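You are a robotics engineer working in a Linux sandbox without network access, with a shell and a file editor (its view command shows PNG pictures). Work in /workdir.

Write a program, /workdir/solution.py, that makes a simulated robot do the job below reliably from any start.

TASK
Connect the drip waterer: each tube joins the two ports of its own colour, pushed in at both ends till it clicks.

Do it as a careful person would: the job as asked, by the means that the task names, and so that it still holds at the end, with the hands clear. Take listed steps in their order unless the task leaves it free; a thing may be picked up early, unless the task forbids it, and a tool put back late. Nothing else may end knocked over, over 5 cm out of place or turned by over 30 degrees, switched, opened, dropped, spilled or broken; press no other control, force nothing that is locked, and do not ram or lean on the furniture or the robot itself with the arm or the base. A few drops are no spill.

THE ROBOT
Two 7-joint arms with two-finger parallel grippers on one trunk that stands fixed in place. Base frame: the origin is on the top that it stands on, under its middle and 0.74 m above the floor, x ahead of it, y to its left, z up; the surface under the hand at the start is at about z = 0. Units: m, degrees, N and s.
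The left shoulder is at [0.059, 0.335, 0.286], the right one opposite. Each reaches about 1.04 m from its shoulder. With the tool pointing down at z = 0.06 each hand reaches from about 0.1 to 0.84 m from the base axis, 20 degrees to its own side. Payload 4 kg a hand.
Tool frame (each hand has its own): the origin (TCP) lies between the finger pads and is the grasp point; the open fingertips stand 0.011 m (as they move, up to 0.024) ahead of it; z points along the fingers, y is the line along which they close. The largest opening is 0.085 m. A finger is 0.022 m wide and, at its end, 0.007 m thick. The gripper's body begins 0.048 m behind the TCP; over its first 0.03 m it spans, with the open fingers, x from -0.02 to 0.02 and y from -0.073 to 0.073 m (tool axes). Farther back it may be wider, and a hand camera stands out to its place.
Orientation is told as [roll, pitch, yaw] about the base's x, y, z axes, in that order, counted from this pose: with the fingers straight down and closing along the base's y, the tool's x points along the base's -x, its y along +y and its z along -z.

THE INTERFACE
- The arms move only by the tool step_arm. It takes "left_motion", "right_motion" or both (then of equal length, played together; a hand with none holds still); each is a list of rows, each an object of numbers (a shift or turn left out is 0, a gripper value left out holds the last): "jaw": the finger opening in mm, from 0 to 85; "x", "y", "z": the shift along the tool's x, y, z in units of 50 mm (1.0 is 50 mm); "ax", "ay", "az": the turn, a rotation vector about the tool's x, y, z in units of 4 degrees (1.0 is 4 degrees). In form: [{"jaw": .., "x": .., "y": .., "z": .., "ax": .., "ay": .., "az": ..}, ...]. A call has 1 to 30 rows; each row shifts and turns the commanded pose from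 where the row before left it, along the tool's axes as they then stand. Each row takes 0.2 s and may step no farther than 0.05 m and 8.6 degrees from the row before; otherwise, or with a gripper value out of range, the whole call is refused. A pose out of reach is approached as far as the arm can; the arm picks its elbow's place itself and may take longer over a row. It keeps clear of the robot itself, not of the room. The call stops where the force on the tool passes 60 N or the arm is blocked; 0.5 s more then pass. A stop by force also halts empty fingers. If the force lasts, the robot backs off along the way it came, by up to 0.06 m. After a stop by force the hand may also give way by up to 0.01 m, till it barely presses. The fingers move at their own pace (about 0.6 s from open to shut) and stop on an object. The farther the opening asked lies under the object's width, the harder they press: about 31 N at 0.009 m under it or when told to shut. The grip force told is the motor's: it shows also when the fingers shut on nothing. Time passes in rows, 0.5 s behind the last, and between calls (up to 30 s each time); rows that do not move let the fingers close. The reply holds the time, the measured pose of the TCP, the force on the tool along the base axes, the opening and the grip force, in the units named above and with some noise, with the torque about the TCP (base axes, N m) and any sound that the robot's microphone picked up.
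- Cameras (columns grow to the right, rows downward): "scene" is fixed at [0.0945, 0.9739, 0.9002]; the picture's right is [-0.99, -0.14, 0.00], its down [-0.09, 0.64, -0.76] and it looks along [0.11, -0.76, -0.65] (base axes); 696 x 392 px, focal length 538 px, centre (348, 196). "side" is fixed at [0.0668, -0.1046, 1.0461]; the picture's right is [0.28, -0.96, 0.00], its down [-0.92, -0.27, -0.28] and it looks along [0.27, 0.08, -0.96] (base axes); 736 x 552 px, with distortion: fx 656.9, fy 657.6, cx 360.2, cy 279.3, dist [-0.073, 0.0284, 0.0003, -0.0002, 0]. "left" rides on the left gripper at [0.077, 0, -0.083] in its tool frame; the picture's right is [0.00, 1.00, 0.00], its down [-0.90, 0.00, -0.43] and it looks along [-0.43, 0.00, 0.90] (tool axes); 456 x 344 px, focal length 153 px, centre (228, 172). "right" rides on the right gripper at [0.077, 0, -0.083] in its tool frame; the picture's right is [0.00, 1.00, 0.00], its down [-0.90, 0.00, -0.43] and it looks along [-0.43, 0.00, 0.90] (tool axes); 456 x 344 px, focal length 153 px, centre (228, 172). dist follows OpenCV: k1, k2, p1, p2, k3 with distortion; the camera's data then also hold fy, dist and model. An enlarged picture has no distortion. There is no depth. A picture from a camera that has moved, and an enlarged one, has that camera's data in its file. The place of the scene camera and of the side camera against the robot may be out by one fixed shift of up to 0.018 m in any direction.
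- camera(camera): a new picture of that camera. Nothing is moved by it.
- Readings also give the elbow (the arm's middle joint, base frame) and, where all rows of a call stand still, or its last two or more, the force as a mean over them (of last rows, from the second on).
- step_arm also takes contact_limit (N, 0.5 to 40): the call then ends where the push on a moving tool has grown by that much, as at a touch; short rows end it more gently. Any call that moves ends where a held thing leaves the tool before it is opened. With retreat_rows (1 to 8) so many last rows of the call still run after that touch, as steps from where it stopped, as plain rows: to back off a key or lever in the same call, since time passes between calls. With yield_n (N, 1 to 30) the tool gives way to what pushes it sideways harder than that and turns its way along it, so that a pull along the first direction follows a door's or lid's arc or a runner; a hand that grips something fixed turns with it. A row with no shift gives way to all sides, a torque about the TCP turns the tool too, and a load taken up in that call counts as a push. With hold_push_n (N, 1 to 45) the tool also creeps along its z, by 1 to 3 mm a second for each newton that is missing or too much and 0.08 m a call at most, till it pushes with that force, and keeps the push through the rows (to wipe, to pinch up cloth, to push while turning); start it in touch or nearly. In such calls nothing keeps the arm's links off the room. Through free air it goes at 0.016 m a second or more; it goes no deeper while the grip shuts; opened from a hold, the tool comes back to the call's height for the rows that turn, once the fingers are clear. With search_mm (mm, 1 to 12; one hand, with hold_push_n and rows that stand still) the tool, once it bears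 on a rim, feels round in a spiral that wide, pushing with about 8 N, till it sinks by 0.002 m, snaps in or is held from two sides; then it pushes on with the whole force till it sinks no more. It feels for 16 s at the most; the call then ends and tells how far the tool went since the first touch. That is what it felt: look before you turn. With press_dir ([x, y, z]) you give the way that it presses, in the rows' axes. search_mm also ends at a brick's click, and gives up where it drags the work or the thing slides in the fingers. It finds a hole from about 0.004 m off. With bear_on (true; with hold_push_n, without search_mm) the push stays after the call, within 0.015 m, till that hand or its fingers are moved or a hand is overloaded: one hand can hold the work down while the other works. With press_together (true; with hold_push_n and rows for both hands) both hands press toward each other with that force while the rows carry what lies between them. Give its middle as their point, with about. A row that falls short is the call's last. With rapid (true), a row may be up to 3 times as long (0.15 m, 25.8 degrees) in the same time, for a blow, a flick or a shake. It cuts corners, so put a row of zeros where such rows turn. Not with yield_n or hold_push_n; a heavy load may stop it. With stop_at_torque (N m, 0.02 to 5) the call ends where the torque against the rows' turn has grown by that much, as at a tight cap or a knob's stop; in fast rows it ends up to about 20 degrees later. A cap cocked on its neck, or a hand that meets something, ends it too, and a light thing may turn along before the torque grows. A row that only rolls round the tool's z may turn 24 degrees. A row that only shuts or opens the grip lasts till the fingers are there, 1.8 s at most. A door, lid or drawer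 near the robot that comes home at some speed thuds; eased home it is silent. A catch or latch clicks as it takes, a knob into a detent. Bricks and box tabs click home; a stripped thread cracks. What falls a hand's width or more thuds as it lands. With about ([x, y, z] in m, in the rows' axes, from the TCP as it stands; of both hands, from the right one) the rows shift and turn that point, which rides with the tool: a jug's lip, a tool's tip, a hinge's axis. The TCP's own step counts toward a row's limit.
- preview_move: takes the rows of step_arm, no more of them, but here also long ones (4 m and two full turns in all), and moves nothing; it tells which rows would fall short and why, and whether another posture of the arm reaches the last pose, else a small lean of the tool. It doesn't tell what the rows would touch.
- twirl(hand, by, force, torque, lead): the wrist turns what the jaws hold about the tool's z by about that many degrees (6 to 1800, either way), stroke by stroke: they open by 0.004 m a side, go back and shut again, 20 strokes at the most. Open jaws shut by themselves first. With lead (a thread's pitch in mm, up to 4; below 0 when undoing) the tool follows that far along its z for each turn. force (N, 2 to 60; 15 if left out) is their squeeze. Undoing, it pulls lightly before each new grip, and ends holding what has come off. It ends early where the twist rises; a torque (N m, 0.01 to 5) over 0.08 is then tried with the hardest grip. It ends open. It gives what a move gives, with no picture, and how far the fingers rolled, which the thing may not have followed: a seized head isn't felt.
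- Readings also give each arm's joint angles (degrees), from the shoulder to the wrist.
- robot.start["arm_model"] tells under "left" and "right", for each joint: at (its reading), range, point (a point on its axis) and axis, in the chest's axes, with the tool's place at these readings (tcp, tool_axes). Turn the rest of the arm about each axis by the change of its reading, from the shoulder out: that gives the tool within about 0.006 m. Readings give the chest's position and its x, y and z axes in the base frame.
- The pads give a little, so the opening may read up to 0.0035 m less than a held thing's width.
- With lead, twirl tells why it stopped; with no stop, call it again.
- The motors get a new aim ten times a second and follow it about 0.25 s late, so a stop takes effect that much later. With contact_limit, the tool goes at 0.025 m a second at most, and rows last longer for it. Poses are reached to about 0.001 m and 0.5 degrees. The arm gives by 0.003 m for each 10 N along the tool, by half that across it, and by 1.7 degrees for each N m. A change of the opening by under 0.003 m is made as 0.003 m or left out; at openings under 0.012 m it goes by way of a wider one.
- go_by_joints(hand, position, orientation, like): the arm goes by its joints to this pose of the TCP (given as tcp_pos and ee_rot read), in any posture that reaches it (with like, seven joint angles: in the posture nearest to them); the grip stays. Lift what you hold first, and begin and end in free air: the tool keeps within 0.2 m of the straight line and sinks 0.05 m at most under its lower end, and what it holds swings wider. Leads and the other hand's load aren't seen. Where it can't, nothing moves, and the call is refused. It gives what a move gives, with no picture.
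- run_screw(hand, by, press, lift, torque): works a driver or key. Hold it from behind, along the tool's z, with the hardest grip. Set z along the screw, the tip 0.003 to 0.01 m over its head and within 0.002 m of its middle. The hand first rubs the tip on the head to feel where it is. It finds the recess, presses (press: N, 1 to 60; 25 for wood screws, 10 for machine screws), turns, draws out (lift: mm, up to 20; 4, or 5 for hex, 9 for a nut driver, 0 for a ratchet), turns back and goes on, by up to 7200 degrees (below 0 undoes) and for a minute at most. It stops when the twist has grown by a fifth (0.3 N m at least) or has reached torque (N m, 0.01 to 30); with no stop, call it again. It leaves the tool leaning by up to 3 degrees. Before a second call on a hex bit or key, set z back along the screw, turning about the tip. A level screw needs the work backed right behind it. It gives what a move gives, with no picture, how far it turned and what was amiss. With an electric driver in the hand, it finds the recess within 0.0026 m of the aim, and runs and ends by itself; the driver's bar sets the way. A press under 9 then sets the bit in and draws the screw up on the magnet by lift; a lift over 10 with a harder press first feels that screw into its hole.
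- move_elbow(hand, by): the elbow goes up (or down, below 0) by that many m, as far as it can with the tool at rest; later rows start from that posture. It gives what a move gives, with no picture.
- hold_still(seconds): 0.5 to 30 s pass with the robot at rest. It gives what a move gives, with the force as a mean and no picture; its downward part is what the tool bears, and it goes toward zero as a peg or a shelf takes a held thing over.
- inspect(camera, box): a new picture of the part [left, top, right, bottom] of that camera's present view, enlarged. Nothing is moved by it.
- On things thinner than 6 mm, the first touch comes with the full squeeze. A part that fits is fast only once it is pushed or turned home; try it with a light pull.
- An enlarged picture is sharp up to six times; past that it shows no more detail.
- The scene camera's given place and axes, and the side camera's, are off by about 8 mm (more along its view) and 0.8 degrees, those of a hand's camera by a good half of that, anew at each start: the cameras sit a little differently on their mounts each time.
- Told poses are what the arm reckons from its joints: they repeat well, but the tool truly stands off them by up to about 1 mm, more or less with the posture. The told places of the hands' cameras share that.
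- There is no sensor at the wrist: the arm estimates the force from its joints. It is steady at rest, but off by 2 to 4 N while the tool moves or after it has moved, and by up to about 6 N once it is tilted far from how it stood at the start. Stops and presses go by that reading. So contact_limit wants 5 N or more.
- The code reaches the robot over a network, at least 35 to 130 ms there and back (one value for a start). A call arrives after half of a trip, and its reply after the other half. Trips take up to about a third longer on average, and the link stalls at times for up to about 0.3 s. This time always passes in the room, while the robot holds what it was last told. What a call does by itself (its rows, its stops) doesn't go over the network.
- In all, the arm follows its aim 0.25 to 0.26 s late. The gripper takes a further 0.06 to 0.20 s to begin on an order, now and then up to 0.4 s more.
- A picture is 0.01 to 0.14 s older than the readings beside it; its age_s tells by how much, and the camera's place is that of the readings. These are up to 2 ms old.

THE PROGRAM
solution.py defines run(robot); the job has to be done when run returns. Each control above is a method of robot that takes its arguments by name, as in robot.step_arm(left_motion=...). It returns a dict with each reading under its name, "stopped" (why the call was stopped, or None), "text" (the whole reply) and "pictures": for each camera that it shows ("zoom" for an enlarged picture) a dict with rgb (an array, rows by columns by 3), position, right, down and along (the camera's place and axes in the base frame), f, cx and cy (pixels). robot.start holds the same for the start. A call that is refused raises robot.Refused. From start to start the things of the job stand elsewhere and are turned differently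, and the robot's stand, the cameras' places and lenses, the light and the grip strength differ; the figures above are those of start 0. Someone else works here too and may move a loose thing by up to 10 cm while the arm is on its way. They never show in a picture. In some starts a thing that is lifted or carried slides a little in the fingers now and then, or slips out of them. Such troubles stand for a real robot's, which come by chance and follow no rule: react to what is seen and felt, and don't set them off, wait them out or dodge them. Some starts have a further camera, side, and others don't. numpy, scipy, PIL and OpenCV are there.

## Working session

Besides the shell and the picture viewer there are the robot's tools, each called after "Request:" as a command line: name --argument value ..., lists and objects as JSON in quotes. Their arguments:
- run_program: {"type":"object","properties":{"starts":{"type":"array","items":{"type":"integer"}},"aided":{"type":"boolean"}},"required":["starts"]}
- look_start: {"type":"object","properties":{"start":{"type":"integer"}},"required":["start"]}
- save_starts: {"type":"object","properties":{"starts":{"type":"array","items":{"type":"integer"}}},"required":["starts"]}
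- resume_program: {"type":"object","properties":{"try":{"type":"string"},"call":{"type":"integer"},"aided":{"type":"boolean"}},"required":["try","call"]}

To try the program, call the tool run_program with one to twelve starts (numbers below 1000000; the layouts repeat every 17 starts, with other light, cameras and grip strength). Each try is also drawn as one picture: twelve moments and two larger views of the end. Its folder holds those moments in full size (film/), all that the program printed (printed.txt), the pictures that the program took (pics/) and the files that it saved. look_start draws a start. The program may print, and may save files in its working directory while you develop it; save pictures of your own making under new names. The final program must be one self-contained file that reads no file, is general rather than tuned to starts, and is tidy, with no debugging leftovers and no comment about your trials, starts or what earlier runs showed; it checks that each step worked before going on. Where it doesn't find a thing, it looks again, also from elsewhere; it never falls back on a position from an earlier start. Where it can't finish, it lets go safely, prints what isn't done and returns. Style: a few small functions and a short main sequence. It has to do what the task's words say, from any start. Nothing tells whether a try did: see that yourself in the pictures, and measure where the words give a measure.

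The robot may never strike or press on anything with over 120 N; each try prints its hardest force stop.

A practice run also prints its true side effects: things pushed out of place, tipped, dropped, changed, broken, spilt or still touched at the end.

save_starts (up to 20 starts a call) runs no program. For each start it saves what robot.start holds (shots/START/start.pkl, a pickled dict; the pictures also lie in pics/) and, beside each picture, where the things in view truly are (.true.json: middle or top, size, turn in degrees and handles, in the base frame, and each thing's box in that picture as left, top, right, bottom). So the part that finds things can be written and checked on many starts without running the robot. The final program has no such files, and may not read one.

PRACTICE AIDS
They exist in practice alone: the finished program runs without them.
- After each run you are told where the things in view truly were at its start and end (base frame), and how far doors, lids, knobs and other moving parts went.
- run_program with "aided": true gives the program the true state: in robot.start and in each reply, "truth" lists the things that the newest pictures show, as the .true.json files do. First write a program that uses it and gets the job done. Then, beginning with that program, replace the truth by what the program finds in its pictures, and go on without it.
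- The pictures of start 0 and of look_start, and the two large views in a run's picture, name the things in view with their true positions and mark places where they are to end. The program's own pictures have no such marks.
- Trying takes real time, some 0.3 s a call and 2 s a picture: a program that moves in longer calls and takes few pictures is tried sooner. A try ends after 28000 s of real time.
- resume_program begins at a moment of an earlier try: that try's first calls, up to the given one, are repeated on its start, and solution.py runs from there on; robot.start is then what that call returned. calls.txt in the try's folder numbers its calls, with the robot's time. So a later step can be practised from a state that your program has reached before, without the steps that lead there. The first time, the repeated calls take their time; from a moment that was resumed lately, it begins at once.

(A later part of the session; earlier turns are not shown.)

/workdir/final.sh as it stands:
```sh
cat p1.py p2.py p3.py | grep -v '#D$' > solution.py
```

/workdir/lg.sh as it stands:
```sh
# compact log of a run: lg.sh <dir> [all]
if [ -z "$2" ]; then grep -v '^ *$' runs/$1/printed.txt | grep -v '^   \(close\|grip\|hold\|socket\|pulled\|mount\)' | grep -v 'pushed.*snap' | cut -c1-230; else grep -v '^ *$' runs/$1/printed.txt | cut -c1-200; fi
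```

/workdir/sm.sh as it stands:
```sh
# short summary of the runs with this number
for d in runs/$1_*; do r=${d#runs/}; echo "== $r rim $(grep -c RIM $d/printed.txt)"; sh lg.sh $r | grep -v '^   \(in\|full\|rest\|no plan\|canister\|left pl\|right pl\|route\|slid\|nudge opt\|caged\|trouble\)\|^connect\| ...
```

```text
truly, at the start (base frame, m): red tube middle [0.193, 0.015, 0.003]; red coupler middle [0.201, 0.294, 0.007], turned -4.0 degrees; red coupler middle [0.185, -0.264, 0.007], turned -4.0 degrees; blue tube middle [0.293, 0.112, 0.003]; blue coupler middle [0.328, 0.359, 0.007], turned -10.0 degrees; blue coupler middle [0.257, -0.135, 0.007], turned -10.0 degrees; green tube middle [0.332, -0.193, 0.004]; green coupler middle [0.338, -0.008, 0.007], turned -3.0 degrees; green coupler middle [0.326, -0.377, 0.007], turned -3.0 degrees; yellow tube middle [0.437, -0.133, 0.004]; yellow coupler middle [0.422, 0.021, 0.007], turned 4.0 degrees; yellow coupler middle [0.452, -0.286, 0.007], turned 4.0 degrees; white tube middle [0.405, 0.074, 0.004]; white coupler middle [0.41, 0.218, 0.007], turned -3.0 degrees; white coupler middle [0.399, -0.07, 0.007], turned -4.0 degrees; water canister middle [0.573, 0.144, 0.083], turned -94.0 degrees
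truly, at the end (base frame, m): red tube middle [0.373, 0.145, 0.017]; red coupler middle [0.482, 0.35, 0.036], turned -83.0 degrees; red coupler middle [0.469, -0.055, 0.036], turned 14.0 degrees; blue tube middle [0.368, 0.122, 0.014]; blue coupler middle [0.488, 0.271, 0.036], turned 95.0 degrees; blue coupler middle [0.469, -0.015, 0.036], turned 23.0 degrees; green tube middle [0.389, -0.214, 0.023]; green coupler middle [0.469, -0.095, 0.035], turned 174.0 degrees; green coupler middle [0.468, -0.324, 0.036], turned -86.0 degrees; yellow tube middle [0.39, -0.197, 0.019]; yellow coupler middle [0.469, -0.135, 0.035], turned -114.0 degrees; yellow coupler middle [0.468, -0.244, 0.036], turned -87.0 degrees; white tube middle [0.387, 0.08, 0.026]; white coupler middle [0.448, 0.152, 0.036], turned 88.0 degrees; white coupler middle [0.469, 0.025, 0.036], turned 79.0 degrees
                                                                                                                                                                                                                                                                                                                                                                                                                                                                                                                                                                                                                                                                                                                                                                                                                                                                                                                                                                                                                                                                                                                                                                                                                                                                                                                                                                                                                                                                                                                                                                  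                                                                                                                                                                                                                                                                                                                                                                                                                                                                                                                                                                                                                                                                                                                                                                                                                                                                                                                                                                                       
Every tube has clicked home at both ends.

start 108: the program ran to its end; ended at 726 s after 490 calls; force stops 0; side effects: none; picture: runs/052_start108/film.png
truly, at the start (base frame, m): red tube middle [0.193, 0.015, 0.003]; red coupler middle [0.201, 0.294, 0.007], turned -4.0 degrees; red coupler middle [0.185, -0.264, 0.007], turned -4.0 degrees; blue tube middle [0.293, 0.112, 0.003]; blue coupler middle [0.328, 0.359, 0.007], turned -10.0 degrees; blue coupler middle [0.257, -0.135, 0.007], turned -10.0 degrees; green tube middle [0.332, -0.193, 0.004]; green coupler middle [0.338, -0.008, 0.007], turned -3.0 degrees; green coupler middle [0.326, -0.377, 0.007], turned -3.0 degrees; yellow tube middle [0.437, -0.132, 0.004]; yellow coupler middle [0.422, 0.021, 0.007], turned 5.0 degrees; yellow coupler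 middle [0.452, -0.286, 0.007], turned 4.0 degrees; white tube middle [0.405, 0.074, 0.004]; white coupler middle [0.41, 0.219, 0.007], turned -3.0 degrees; white coupler middle [0.399, -0.07, 0.007], turned -4.0 degrees; water canister middle [0.573, 0.144, 0.083], turned -94.0 degrees
truly, at the end (base frame, m): red tube middle [0.372, 0.146, 0.017]; red coupler middle [0.481, 0.35, 0.036], turned -88.0 degrees; red coupler middle [0.469, -0.055, 0.036], turned -13.0 degrees; blue tube middle [0.368, 0.123, 0.014]; blue coupler middle [0.487, 0.271, 0.036], turned 94.0 degrees; blue coupler middle [0.469, -0.015, 0.036], turned -26.0 degrees; green tube middle [0.389, -0.214, 0.023]; green coupler middle [0.469, -0.095, 0.035], turned -179.0 degrees; green coupler middle [0.467, -0.324, 0.036], turned -86.0 degrees; yellow tube middle [0.39, -0.197, 0.019]; yellow coupler middle [0.469, -0.135, 0.036], turned -107.0 degrees; yellow coupler middle [0.467, -0.244, 0.036], turned -86.0 degrees; white tube middle [0.387, 0.081, 0.027]; white coupler middle [0.448, 0.152, 0.036], turned 86.0 degrees; white coupler middle [0.469, 0.025, 0.036], turned 83.0 degrees
                                                                                                                                                                                                                                                                                                                                                                                                                                                                                                                                                                                                                                                                                                                                                                                                                                                                                                                                                                                                                                                                                                                                                                                                                                                              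                                                                                                                                                                                                                                                                                                                                                                                                                                                                                                                                                                                                                                                                                                                                                                                                                                                                                                                                                                                                                                                                                                                                                                                                                                                                                           
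Every tube has clicked home at both ends.
```

```bash
cd /workdir && sh sm.sh 052; grep -c MORE runs/052_*/printed.txt; grep -h "TIP\|MORE" runs/052_*/printed.txt; sed -i 's/25 if .can. in cur\[1\] else 10,30)/25 if "can" in cur[1] else 10,30)/' t_mis.py; python t_mis.py 52
```

```text
== 052_start108 rim 0
== 052_start118 rim 0
   nudge from [ 0.5813  0.2942 23.5774] to [0.566  0.3334 3.5774] [24.  7.  0.]
   nudge from [ 0.5928 -0.1738  6.2934] to [ 0.5918 -0.2368 26.2934] [-174.   -7.    0.]
shift yellow [ 0.4426 -0.0193] 74 left [ 0.4426 -0.0193] [ 74.  20. -15.] 22 0
== 052_start135 rim 0
   nudge from [ 0.5811  0.2944 23.5918] to [ 0.577   0.3374 11.5918] [24.  7.  0.]
   nudge from [ 0.5933 -0.1734  6.1889] to [ 0.5945 -0.2404 30.1889] [-174.   -7.    0.]
== 052_start138 rim 0
   nudge from [  0.565   -0.233  -13.3001] to [ 0.5505 -0.2663  2.6999] [-193.   -7.    0.]
shift green [ 0.4302 -0.0249] 78 right [ 0.4231 -0.0693] [-97. -10.   0.] 13 0
shift blue [ 0.4034 -0.1604] -85 right [ 0.3795 -0.0277] [-75.   0.   0.] 13 0
shift white [0.3871 0.0276] -90 right [0.3871 0.0276] [-90.   0.   0.] 22 0.0051
shift white [0.3676 0.2377] 82 left [0.3634 0.203 ] [87.  0.  0.] 13 0
shift white [0.3608 0.2086] 70 left [0.3608 0.2086] [70. 10.  0.] 22 0.0051
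Setback: the fingers shut to 12.0 mm
shift white [0.3543 0.2062] 69 left [0.3543 0.2062] [69.  0.  0.] 22 0.0051
Setback: the fingers shut to 11.5 mm
shift white [0.3546 0.2062] 69 left [0.3546 0.2062] [69.  0.  0.] 22 0.0051
   again 21.9 0.47 0 0.0
Setback: the fingers shut to 12.8 mm
== 052_start142 rim 0
== 052_start157 rim 0
shift white [0.3739 0.2468] 88 left [0.3739 0.2468] [88.  0.  0.] 22 0.0051
   down [ 1.0107 -2.6524  3.7451] [ 1.1 -2.1  3.5]
Setback: the fingers met something on their way down
shift white [0.3209 0.2129] 104 left [0.3209 0.2129] [104.   0.   0.] 22 0.0051
Setback: the coupler has got away from between the fingers
   again 1.4 0.66 7.6 -7.6
   anew -0.8 0.76 28.9
shift blue [ 0.3765 -0.1904] -82 right [ 0.3765 -0.1904] [-82.  10.   0.] 22 0.0051
   again 4.5 0.7 0.2 0.0
   anew -0.3 0.85 16.3
== 052_start158 rim 0
shift white [0.4352 0.1142] -82 right [0.4352 0.1142] [-82.   0.  15.] 22 0
shift red [0.1975 0.2411] 92 left [0.1975 0.2411] [92. 20. 15.] 22 0
== 052_start159 rim 0
     > None pop [ 0.425  -0.2366  0.0541] [ 1.1  0.4 -0.2] 216.5
== 052_start162 rim 0
shift yellow [ 0.4333 -0.1193] 99 left [ 0.4333 -0.1193] [ 99.  10. -15.] 22 0
     > stopped (left hand): the held thing left the tool; the commanded pose is now the None [ 0.4184 -0.1227 
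Setback: the left arm was stopped: stopped (left hand): the held thing left the tool; the commanded pose is no
shift yellow [ 0.4312 -0.1078] 99 left [ 0.4312 -0.1078] [ 99.  10. -15.] 22 0
== 052_start164 rim 0
shift yellow [0.4388 0.0756] 98 left [0.4388 0.0756] [98.  0.  0.] 22 0
shift white [0.3921 0.0168] -50 right [0.3921 0.0168] [-50.   0.   0.] 22 0.0051
   again 6.3 0.67 -2.2 0.0
   anew 2.6 0.75 15.8
shift blue [ 0.4033 -0.154 ] -81 right [ 0.3935 -0.0999] [-76.   0.   0.] 13 0
shift red [0.1842 0.3435] 94 right [0.1842 0.3435] [-266.   20.   15.] 22 0
== 052_start165 rim 0
shift yellow [ 0.2818 -0.0591] 121 left [ 0.2818 -0.0591] [121.  10.   0.] 22 0.0051
   again 10.5 0.62 2.5 0.0
   anew -3.2 0.47 37.0
Setback: the coupler does not sit well in the fingers
shift blue [ 0.2453 -0.1192] -106 right [ 0.2453 -0.1192] [-106.   10.    0.] 22 0.0051
   down [0.3017 0.1289 5.5545] [ 0.5 -0.9 -0.8]
Setback: the fingers met something on their way down
   weak survey ['right planter', 'left planter', 'pump'] [('green', ([ 0.4159, -0.2395]), -73, (0.62)), ('gree
   traced [('green', ([ 0.4171, -0.2396]), -77)]
shift blue [ 0.2463 -0.119 ] -107 right [ 0.2463 -0.119 ] [-107.   10.    0.] 22 0.0051
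   down [-0.0899  1.3567  3.8545] [ 0.6 -0.3 -0.2]
Setback: the fingers met something on their way down
shift blue [ 0.2464 -0.1179] -108 left [0.2844 0.0115] [77.  0.  0.] 13 0
shift blue [ 0.2821 -0.0786] -142 right [ 0.2821 -0.0786] [-142.   10.    0.] 22 0.0051
Setback: the coupler has got away from between the fingers
shift green [ 0.4167 -0.2419] -76 right [ 0.4093 -0.2077] [-81.   0.   0.] 13 0
== 052_start169 rim 0
   nudge from [ 0.5808  0.2966 23.7657] to [ 0.5921  0.3446 15.7657] [24.  7.  0.]
     > stopped in row 18 (left hand): the held thing left the tool; the commanded pose  None [0.588  0.4204 0.
Setback: the left planter did not come along
   nudge from [ 0.5947 -0.1715  6.6137] to [ 0.596  -0.2385 30.6137] [-173.   -7.    0.]
shift yellow [ 0.442  -0.0254] 78 left [ 0.442  -0.0254] [ 78.  10. -15.] 22 0
   again 1.5 0.71 5.9 -5.9
   anew -0.7 0.78 28.3
runs/052_start108/printed.txt:0
runs/052_start118/printed.txt:0
runs/052_start135/printed.txt:0
runs/052_start138/printed.txt:0
runs/052_start142/printed.txt:1
runs/052_start157/printed.txt:1
runs/052_start158/printed.txt:0
runs/052_start159/printed.txt:0
runs/052_start162/printed.txt:1
runs/052_start164/printed.txt:0
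runs/052_start165/printed.txt:2
runs/052_start169/printed.txt:2
   full [-1.8  0.7  1.2] [-15.4  -2.4  -0.5] MORE 
   full [-0.2  0.9 -1.3] [-10.2   0.8  -6.5] MORE 
   full [-2.1  0.2 -0.8] [-11.5  -2.6  -1.5] MORE 
   full [-1.2 -0.6 -0.1] [-11.7  -1.2  -3.2] MORE 
   full [-1.1  0.6  0. ] [-10.5  -1.2  -2.8] MORE 
   full [-2.5 -0.  -0.4] [-12.8   2.5  -0.7] MORE 
   full [-0.9 -0.9 -1.1] [-11.1  -2.3  -2.6] MORE 
120
(0, 14) (-0.5, 0.5) 9 stall 0 x 0.8 F 12.4
(14, 20) (-9, -3) 1 stall 0 x -0.4 F 14.6
(14, 20) (-3, -1.5) 2 stall 0 x 0.8 F 11.5
(14, 20) (-1.5, -0.5) 9 stall 1 x 0.8 F 9.8
(14, 20) (-0.5, 0.5) 35 stall 1 x 0.7 F 11.2
(14, 20) (0.5, 1.5) 1 stall 0 x 0.9 F 10.4
(20, 25) (-9, -3) 1 stall 0 x 0.9 F 11.5
(20, 25) (-1.5, -0.5) 3 stall 1 x -0.3 F 10.7
(20, 25) (-0.5, 0.5) 23 stall 1 x 0.5 F 10.9
(25, 40) (-3, -1.5) 1 stall 0 x 1.1 F 11.3
(25, 40) (-1.5, -0.5) 3 stall 0 x 0.5 F 12.2
(25, 40) (-0.5, 0.5) 29 stall 3 x 0.0 F 12.1
(25, 40) (0.5, 1.5) 2 stall 0 x 0.1 F 11.8
(25, 40) (3, 9) 1 stall 0 x 0.2 F 10.6
052_start142 ('red', 'left planter', 'left', 28.0) 28.0 28.4 [-1.8  0.7  1.2] [-15.4  -2.4  -0.5]
052_start157 ('white', 'canister', 'left', 28.0) 29.3 28.9 [-0.2  0.9 -1.3] [-10.2   0.8  -6.5]
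052_start162 ('blue', 'pump', 'right', 16.0) 16.0 16.9 [-2.1  0.2 -0.8] [-11.5  -2.6  -1.5]
052_start165 ('blue', 'left planter', 'left', 22.0) 22.0 22.5 [-1.2 -0.6 -0.1] [-11.7  -1.2  -3.2]
052_start165 ('red', 'left planter', 'left', 22.0) 22.2 23.1 [-1.1  0.6  0. ] [-10.5  -1.2  -2.8]
052_start169 ('yellow', 'pump', 'left', 16.0) 15.8 16.2 [-2.5 -0.  -0.4] [-12.8   2.5  -0.7]
052_start169 ('blue', 'left planter', 'left', 28.0) 27.9 28.3 [-0.9 -0.9 -1.1] [-11.1  -2.3  -2.6]
```

```bash
cd /workdir && grep -n -B14 -A14 " pop " runs/052_start159/printed.txt | cut -c1-170; echo ------; grep -n -B6 -A8 "did not come along" runs/052_start169/printed.txt | cut -c1-200; echo; grep -n -A6 "shift white \[0.3608" runs/052_start138/printed.txt | head; sh lg.sh 052_start138 all | sed -n '/shift white \[0.3608/,/^connect.*pump/p' | head -60
```

```text
13-   pushed [ 1.3 -0.7 -0.6] [-3.7 -0.4 -1.3] snap
14-   pulled 0.2 1.8
15-connect yellow [ 0.4528 -0.3153] to right planter right [-21.  22.   0.] 
16-   mount [ 0.0008  0.001   0.0105  0.002   0.0018  0.0028  0.4787 -0.0542  0.0937] 20 0.0005009272548868926
17-   close [-3.6254  2.1252] -1.0 0.98
18-   grip 0.0148 [-0.8 -0.1  0. ] [-0.5 -0.4  1.9]
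19-   hold [-0.4 -0.3 -0.4 -1.2  0.5] 0.87
20-   hold [ 0.4  0.5 -0.4 -0.6  0. ] 0.9
21-   socket [-0.    0.25 -0.25] 0.86 1.0
22-     > stopped in row 9 (right hand): the force on the tool changed by as much as was a None [ 0.4467 -0.2361  0.0532] [-0.9  0.8 -2.4] 206.8
23-   in [-6.9 -0.3 -0.3] [-0.9  0.8 -2.4] 
24-   full [-0.  -0.4  0. ] [-7.7  2.2 -6.2]  
25-   pushed [-0.2 -0.4 -0.4] [ 0.8  1.8 -4.1] snap
26-   pulled 2.4 7.2
27:     > None pop [ 0.425  -0.2366  0.0541] [ 1.1  0.4 -0.2] 216.5
28-   hold [ 0.2 -0.7 -0.1 -1.1  0.6] 0.9
29-   socket [0.  0.5 0. ] 0.85 1.0
30-   in [-7.2 -0.2  0. ] [-6.1 -0.2  2.5] 
31-   full [-0.8 -0.2  0.7] [-17.5   1.7  -2.4]  
32-   pushed [-1.1 -0.1  0.3] [-9.4  0.6  0.8] snap
33-   pulled 0.2 0.5
34-connect white [ 0.3993 -0.0677] to pump right [-90.  10.   0.] 
35-   close [-1.0501  0.6555] -1.7 0.98
36-   grip 0.0148 [ 0.4 -0.  -1.1] [-0.8  1.1  1.1]
37-   hold [ 0.  -0.7 -1.   1.2  0.9] 0.76
38-   hold [0.1 0.5 0.9 0.  0. ] 0.69
39-   socket [ 0.    0.   -0.25] 0.98 1.0
40-   in [-7.7 -0.1 -0.6] [-6.5 -0.9  3.8] 
41-   full [0.2 0.1 0. ] [-11.8  -1.4   1.5]  
------
3-   left planter at [ 0.5808  0.2966 23.7657] was None 
4-   right planter at [ 0.5947 -0.1715  6.6137] was None 
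5-   nudge options [(24, (1.13)), (20, (1.16)), (16, (0.52)), (12, (0.77)), (8, (0.7)), (4, (0.54)), (0, (0.65))]
6-   nudge from [ 0.5808  0.2966 23.7657] to [ 0.5921  0.3446 15.7657] [24.  7.  0.]
7-   grip 0.0088 [ 0.1 -0.2  0.2] [-0.3 -2.5  3. ]
8-     > stopped in row 18 (left hand): the held thing left the tool; the commanded pose  None [0.588  0.4204 0.0929] [-0.3 -0.1  0.1] 90.8
9:Setback: the left planter did not come along
10-   left planter at [ 0.5794  0.3245 13.0758] was [ 0.5808  0.2966 23.7657] 
11-   nudge options [(7, (inf)), (11, (inf)), (15, (inf)), (19, (1.35)), (23, (1.01)), (27, (0.98)), (31, (0.97))]
12-   nudge from [ 0.5947 -0.1715  6.6137] to [ 0.596  -0.2385 30.6137] [-173.   -7.    0.]
13-   mount [-0.0008 -0.0021 -0.0079 -0.0021 -0.0006  0.0053  0.4806 -0.0546  0.1017] 25 0.00026466427233034394
14-   grip 0.0088 [0.1 0.1 0.9] [-0.5  1.5  4.3]
15-   slid [-0.6425 14.6745  1.0383] [-2.8 16.9  3.6] 0.0101
16-   slid [1.8575 5.6745 0.9383] [ 4.1 23.2  4.1] 0.0095
17-   right planter at [ 0.5993 -0.2319 28.5962] was [ 0.5947 -0.1715  6.6137] 

88:shift white [0.3608 0.2086] 70 left [0.3608 0.2086] [70. 10.  0.] 22 0.0051
89-   close [-0.4755 -0.6433] -3.6 0.95
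90-   grip 0.0147 [ 0.5 -0.4  0.1] [ 1.5 -0.8  2.4]
91-connect white [0.36 0.16] to canister left [70. 28.  0.] regrip
92-   caged 8.8 -1.5 -14 0.74
93-   grip 0.012 [ 0.1 -0.2  0.5] [ 1.2 -3.3  6. ]
94-Setback: the fingers shut to 12.0 mm
shift white [0.3608 0.2086] 70 left [0.3608 0.2086] [70. 10.  0.] 22 0.0051
   close [-0.4755 -0.6433] -3.6 0.95
   grip 0.0147 [ 0.5 -0.4  0.1] [ 1.5 -0.8  2.4]
connect white [0.36 0.16] to canister left [70. 28.  0.] regrip
   caged 8.8 -1.5 -14 0.74
   grip 0.012 [ 0.1 -0.2  0.5] [ 1.2 -3.3  6. ]
Setback: the fingers shut to 12.0 mm
   no plan for white [0.3543 0.2062] 69 canister left crowded None
   no plan for white [0.3543 0.2062] 69 canister right crowded None
   rest at [0.36 0.16] 69
shift white [0.3543 0.2062] 69 left [0.3543 0.2062] [69.  0.  0.] 22 0.0051
   close [-0.4418 -0.7062] -1.3 0.94
   grip 0.0147 [0.4 0.3 0.4] [ 2.3 -1.8  3.2]
connect white [0.36 0.16] to canister left [69. 28.  0.] regrip
   caged 8.2 -1.2 -11 0.78
   grip 0.0115 [ 0.6 -0.   0.2] [ 0.5 -2.7  7. ]
Setback: the fingers shut to 11.5 mm
   no plan for white [0.3546 0.2062] 69 canister left crowded None
   no plan for white [0.3546 0.2062] 69 canister right crowded None
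   rest at [0.36 0.16] 69
shift white [0.3546 0.2062] 69 left [0.3546 0.2062] [69.  0.  0.] 22 0.0051
   close [-0.0431 -1.2059] -1.9 0.95
   grip 0.0147 [-0.2 -0.4 -0.5] [-0.3 -1.1  2.9]
connect white [0.36 0.16] to canister left [69. 28.  0.] regrip
   caged 5.7 -1.1 -10 0.78
   grip 0.0152 [0.  0.2 0. ] [ 0.3 -2.   1.6]
   hold [  7.9  -1.   -0.9  27.1 -10.7] 0.47
   again 21.9 0.47 0 0.0
   grip 0.0128 [ 0.3  0.  -0.7] [ 0.2 -1.5  2.9]
   trouble: the fingers shut to 12.8 mm
Setback: the fingers shut to 12.8 mm
connect yellow [ 0.3734 -0.0622] to pump left [91. 16.  0.] 
```

```bash
cd /workdir && sh lg.sh 052_start138 | grep -v "^   \(in\|full\)" | cut -c1-140 | tail -42; sh lg.sh 052_start165 all | sed -n '/shift yellow/,/^Setback/p' | cut -c1-140 | head -20
```

```text
   no plan for white [0.3871 0.0276] -90 pump right crowded None
   no plan for white [0.3799 0.3142] 93 canister left  [0.3852 0.2596 0.003 ]
   no plan for white [0.3871 0.0276] -90 pump left crowded None
   no plan for white [0.3799 0.3142] 93 canister right  [0.3852 0.2596 0.003 ]
   rest at [0.4  0.06] -90
shift white [0.3871 0.0276] -90 right [0.3871 0.0276] [-90.   0.   0.] 22 0.0051
connect white [0.4  0.06] to pump right [-90.  10.   0.] regrip
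   caged 1.9 0.6 0 0.82
   no plan for white [0.3676 0.2377] 82 canister left crowded None
   no plan for white [0.3676 0.2377] 82 canister right crowded None
   rest at [0.38 0.18] 82
shift white [0.3676 0.2377] 82 left [0.3634 0.203 ] [87.  0.  0.] 13 0
   no plan for white [0.3608 0.2086] 70 canister left crowded None
   no plan for white [0.3608 0.2086] 70 canister right crowded None
   rest at [0.36 0.16] 70
shift white [0.3608 0.2086] 70 left [0.3608 0.2086] [70. 10.  0.] 22 0.0051
connect white [0.36 0.16] to canister left [70. 28.  0.] regrip
   caged 8.8 -1.5 -14 0.74
Setback: the fingers shut to 12.0 mm
   no plan for white [0.3543 0.2062] 69 canister left crowded None
   no plan for white [0.3543 0.2062] 69 canister right crowded None
   rest at [0.36 0.16] 69
shift white [0.3543 0.2062] 69 left [0.3543 0.2062] [69.  0.  0.] 22 0.0051
connect white [0.36 0.16] to canister left [69. 28.  0.] regrip
   caged 8.2 -1.2 -11 0.78
Setback: the fingers shut to 11.5 mm
   no plan for white [0.3546 0.2062] 69 canister left crowded None
   no plan for white [0.3546 0.2062] 69 canister right crowded None
   rest at [0.36 0.16] 69
shift white [0.3546 0.2062] 69 left [0.3546 0.2062] [69.  0.  0.] 22 0.0051
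connect white [0.36 0.16] to canister left [69. 28.  0.] regrip
   caged 5.7 -1.1 -10 0.78
   again 21.9 0.47 0 0.0
   trouble: the fingers shut to 12.8 mm
Setback: the fingers shut to 12.8 mm
connect yellow [ 0.3734 -0.0622] to pump left [91. 16.  0.] 
connect yellow [ 0.3775 -0.3659] to right planter right [-69.  22.  -8.] 
connect red [ 0.2322 -0.149 ] to pump right [-102.   22.    0.] 
connect red [0.3401 0.3859] to left planter left [79. 16.  8.] 
   no plan for white [0.3632 0.2105] 69 canister right  None
connect white [0.3632 0.2105] to canister left [69. 28.  0.] 
Every tube has clicked home at both ends.
shift yellow [ 0.2818 -0.0591] 121 left [ 0.2818 -0.0591] [121.  10.   0.] 22 0.0051
   close [-1.9114 -0.1112] -0.7 0.97
   grip 0.0147 [-0.5  0.5  0.2] [ 0.7 -0.6  0.8]
connect yellow [ 0.32 -0.1 ] to pump left [121.  16.   0.] regrip
   caged 10.0 0.1 -15 0.75
   grip 0.0147 [ 0.3  0.1 -0. ] [ 0.3 -0.8  0.6]
   hold [ 6.1  4.6  0.5 -2.4  2.5] 0.62
   again 10.5 0.62 2.5 0.0
   grip 0.0156 [-0.2 -0.4 -0.3] [ 0.7 -0.7 -0.2]
   hold [ -2.   -0.9  -0.5 -31.1  18.5] 0.47
   anew -3.2 0.47 37.0
   trouble: the coupler does not sit well in the fingers
Setback: the coupler does not sit well in the fingers
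```

```bash
cd /workdir && sh final.sh && python t_lint.py && wc solution.py && grep -n "log(\|#D\|open(\|pickle\|truth" solution.py; awk '{ if (length($0) > 140) print FILENAME": "FNR": "length($0) }' solution.py; mkdir -p tmp/keep053 && cp p1.py p2.py p3.py tmp/keep053/ && cp solution.py tmp/final_053.py; sed -n '/    def survey/,/    def check_plugs/p' solution.py
```

```text
unused def run
unused globals []
write-only attrs []
imports []
149 functions
 1391  9326 75852 solution.py
304:def shows_open(view, station, colour):
485:    coarse, fine = (cv2.GaussianBlur(np.log(view.rgb + 20), (0, 0), blur) for blur in (1.5, 1.0))
1125:            for colour in [colour for colour in station.joined if shows_open(view, station, colour)]:
    def survey(self):
        """Find the open ports and the loose couplers, looking from further places while any is missing."""
        table, seen, found = self.table, set(), []
        for lookout in LOOKOUTS:
            view = self.overlook(lookout)
            if lookout is LOOKOUTS[0]:
                table.view = view
                table.hanging = [(s, c) for s, c in table.open_ports() if s.failures[c] and plug_cover(view, s, c) > 0.7]
            self.check_plugs(view)
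            for station in table.stations:
                pose, colours = locate(view, station)
                if colours and station not in seen:
                    seen.add(station)
                    station.update(pose, colours)
                if station.pose is not None:
                    view.blank(station)
            if self.gather_ends(view, found) and all(station in seen for station, _ in table.open_ports()):
                return
        self.guess_ends(found)
        if any(station.pose is None for station in table.stations):
            self.use(table.other(self.arm))
            raise Setback("a planter or the canister was not found")

    def check_plugs(self, view):
```

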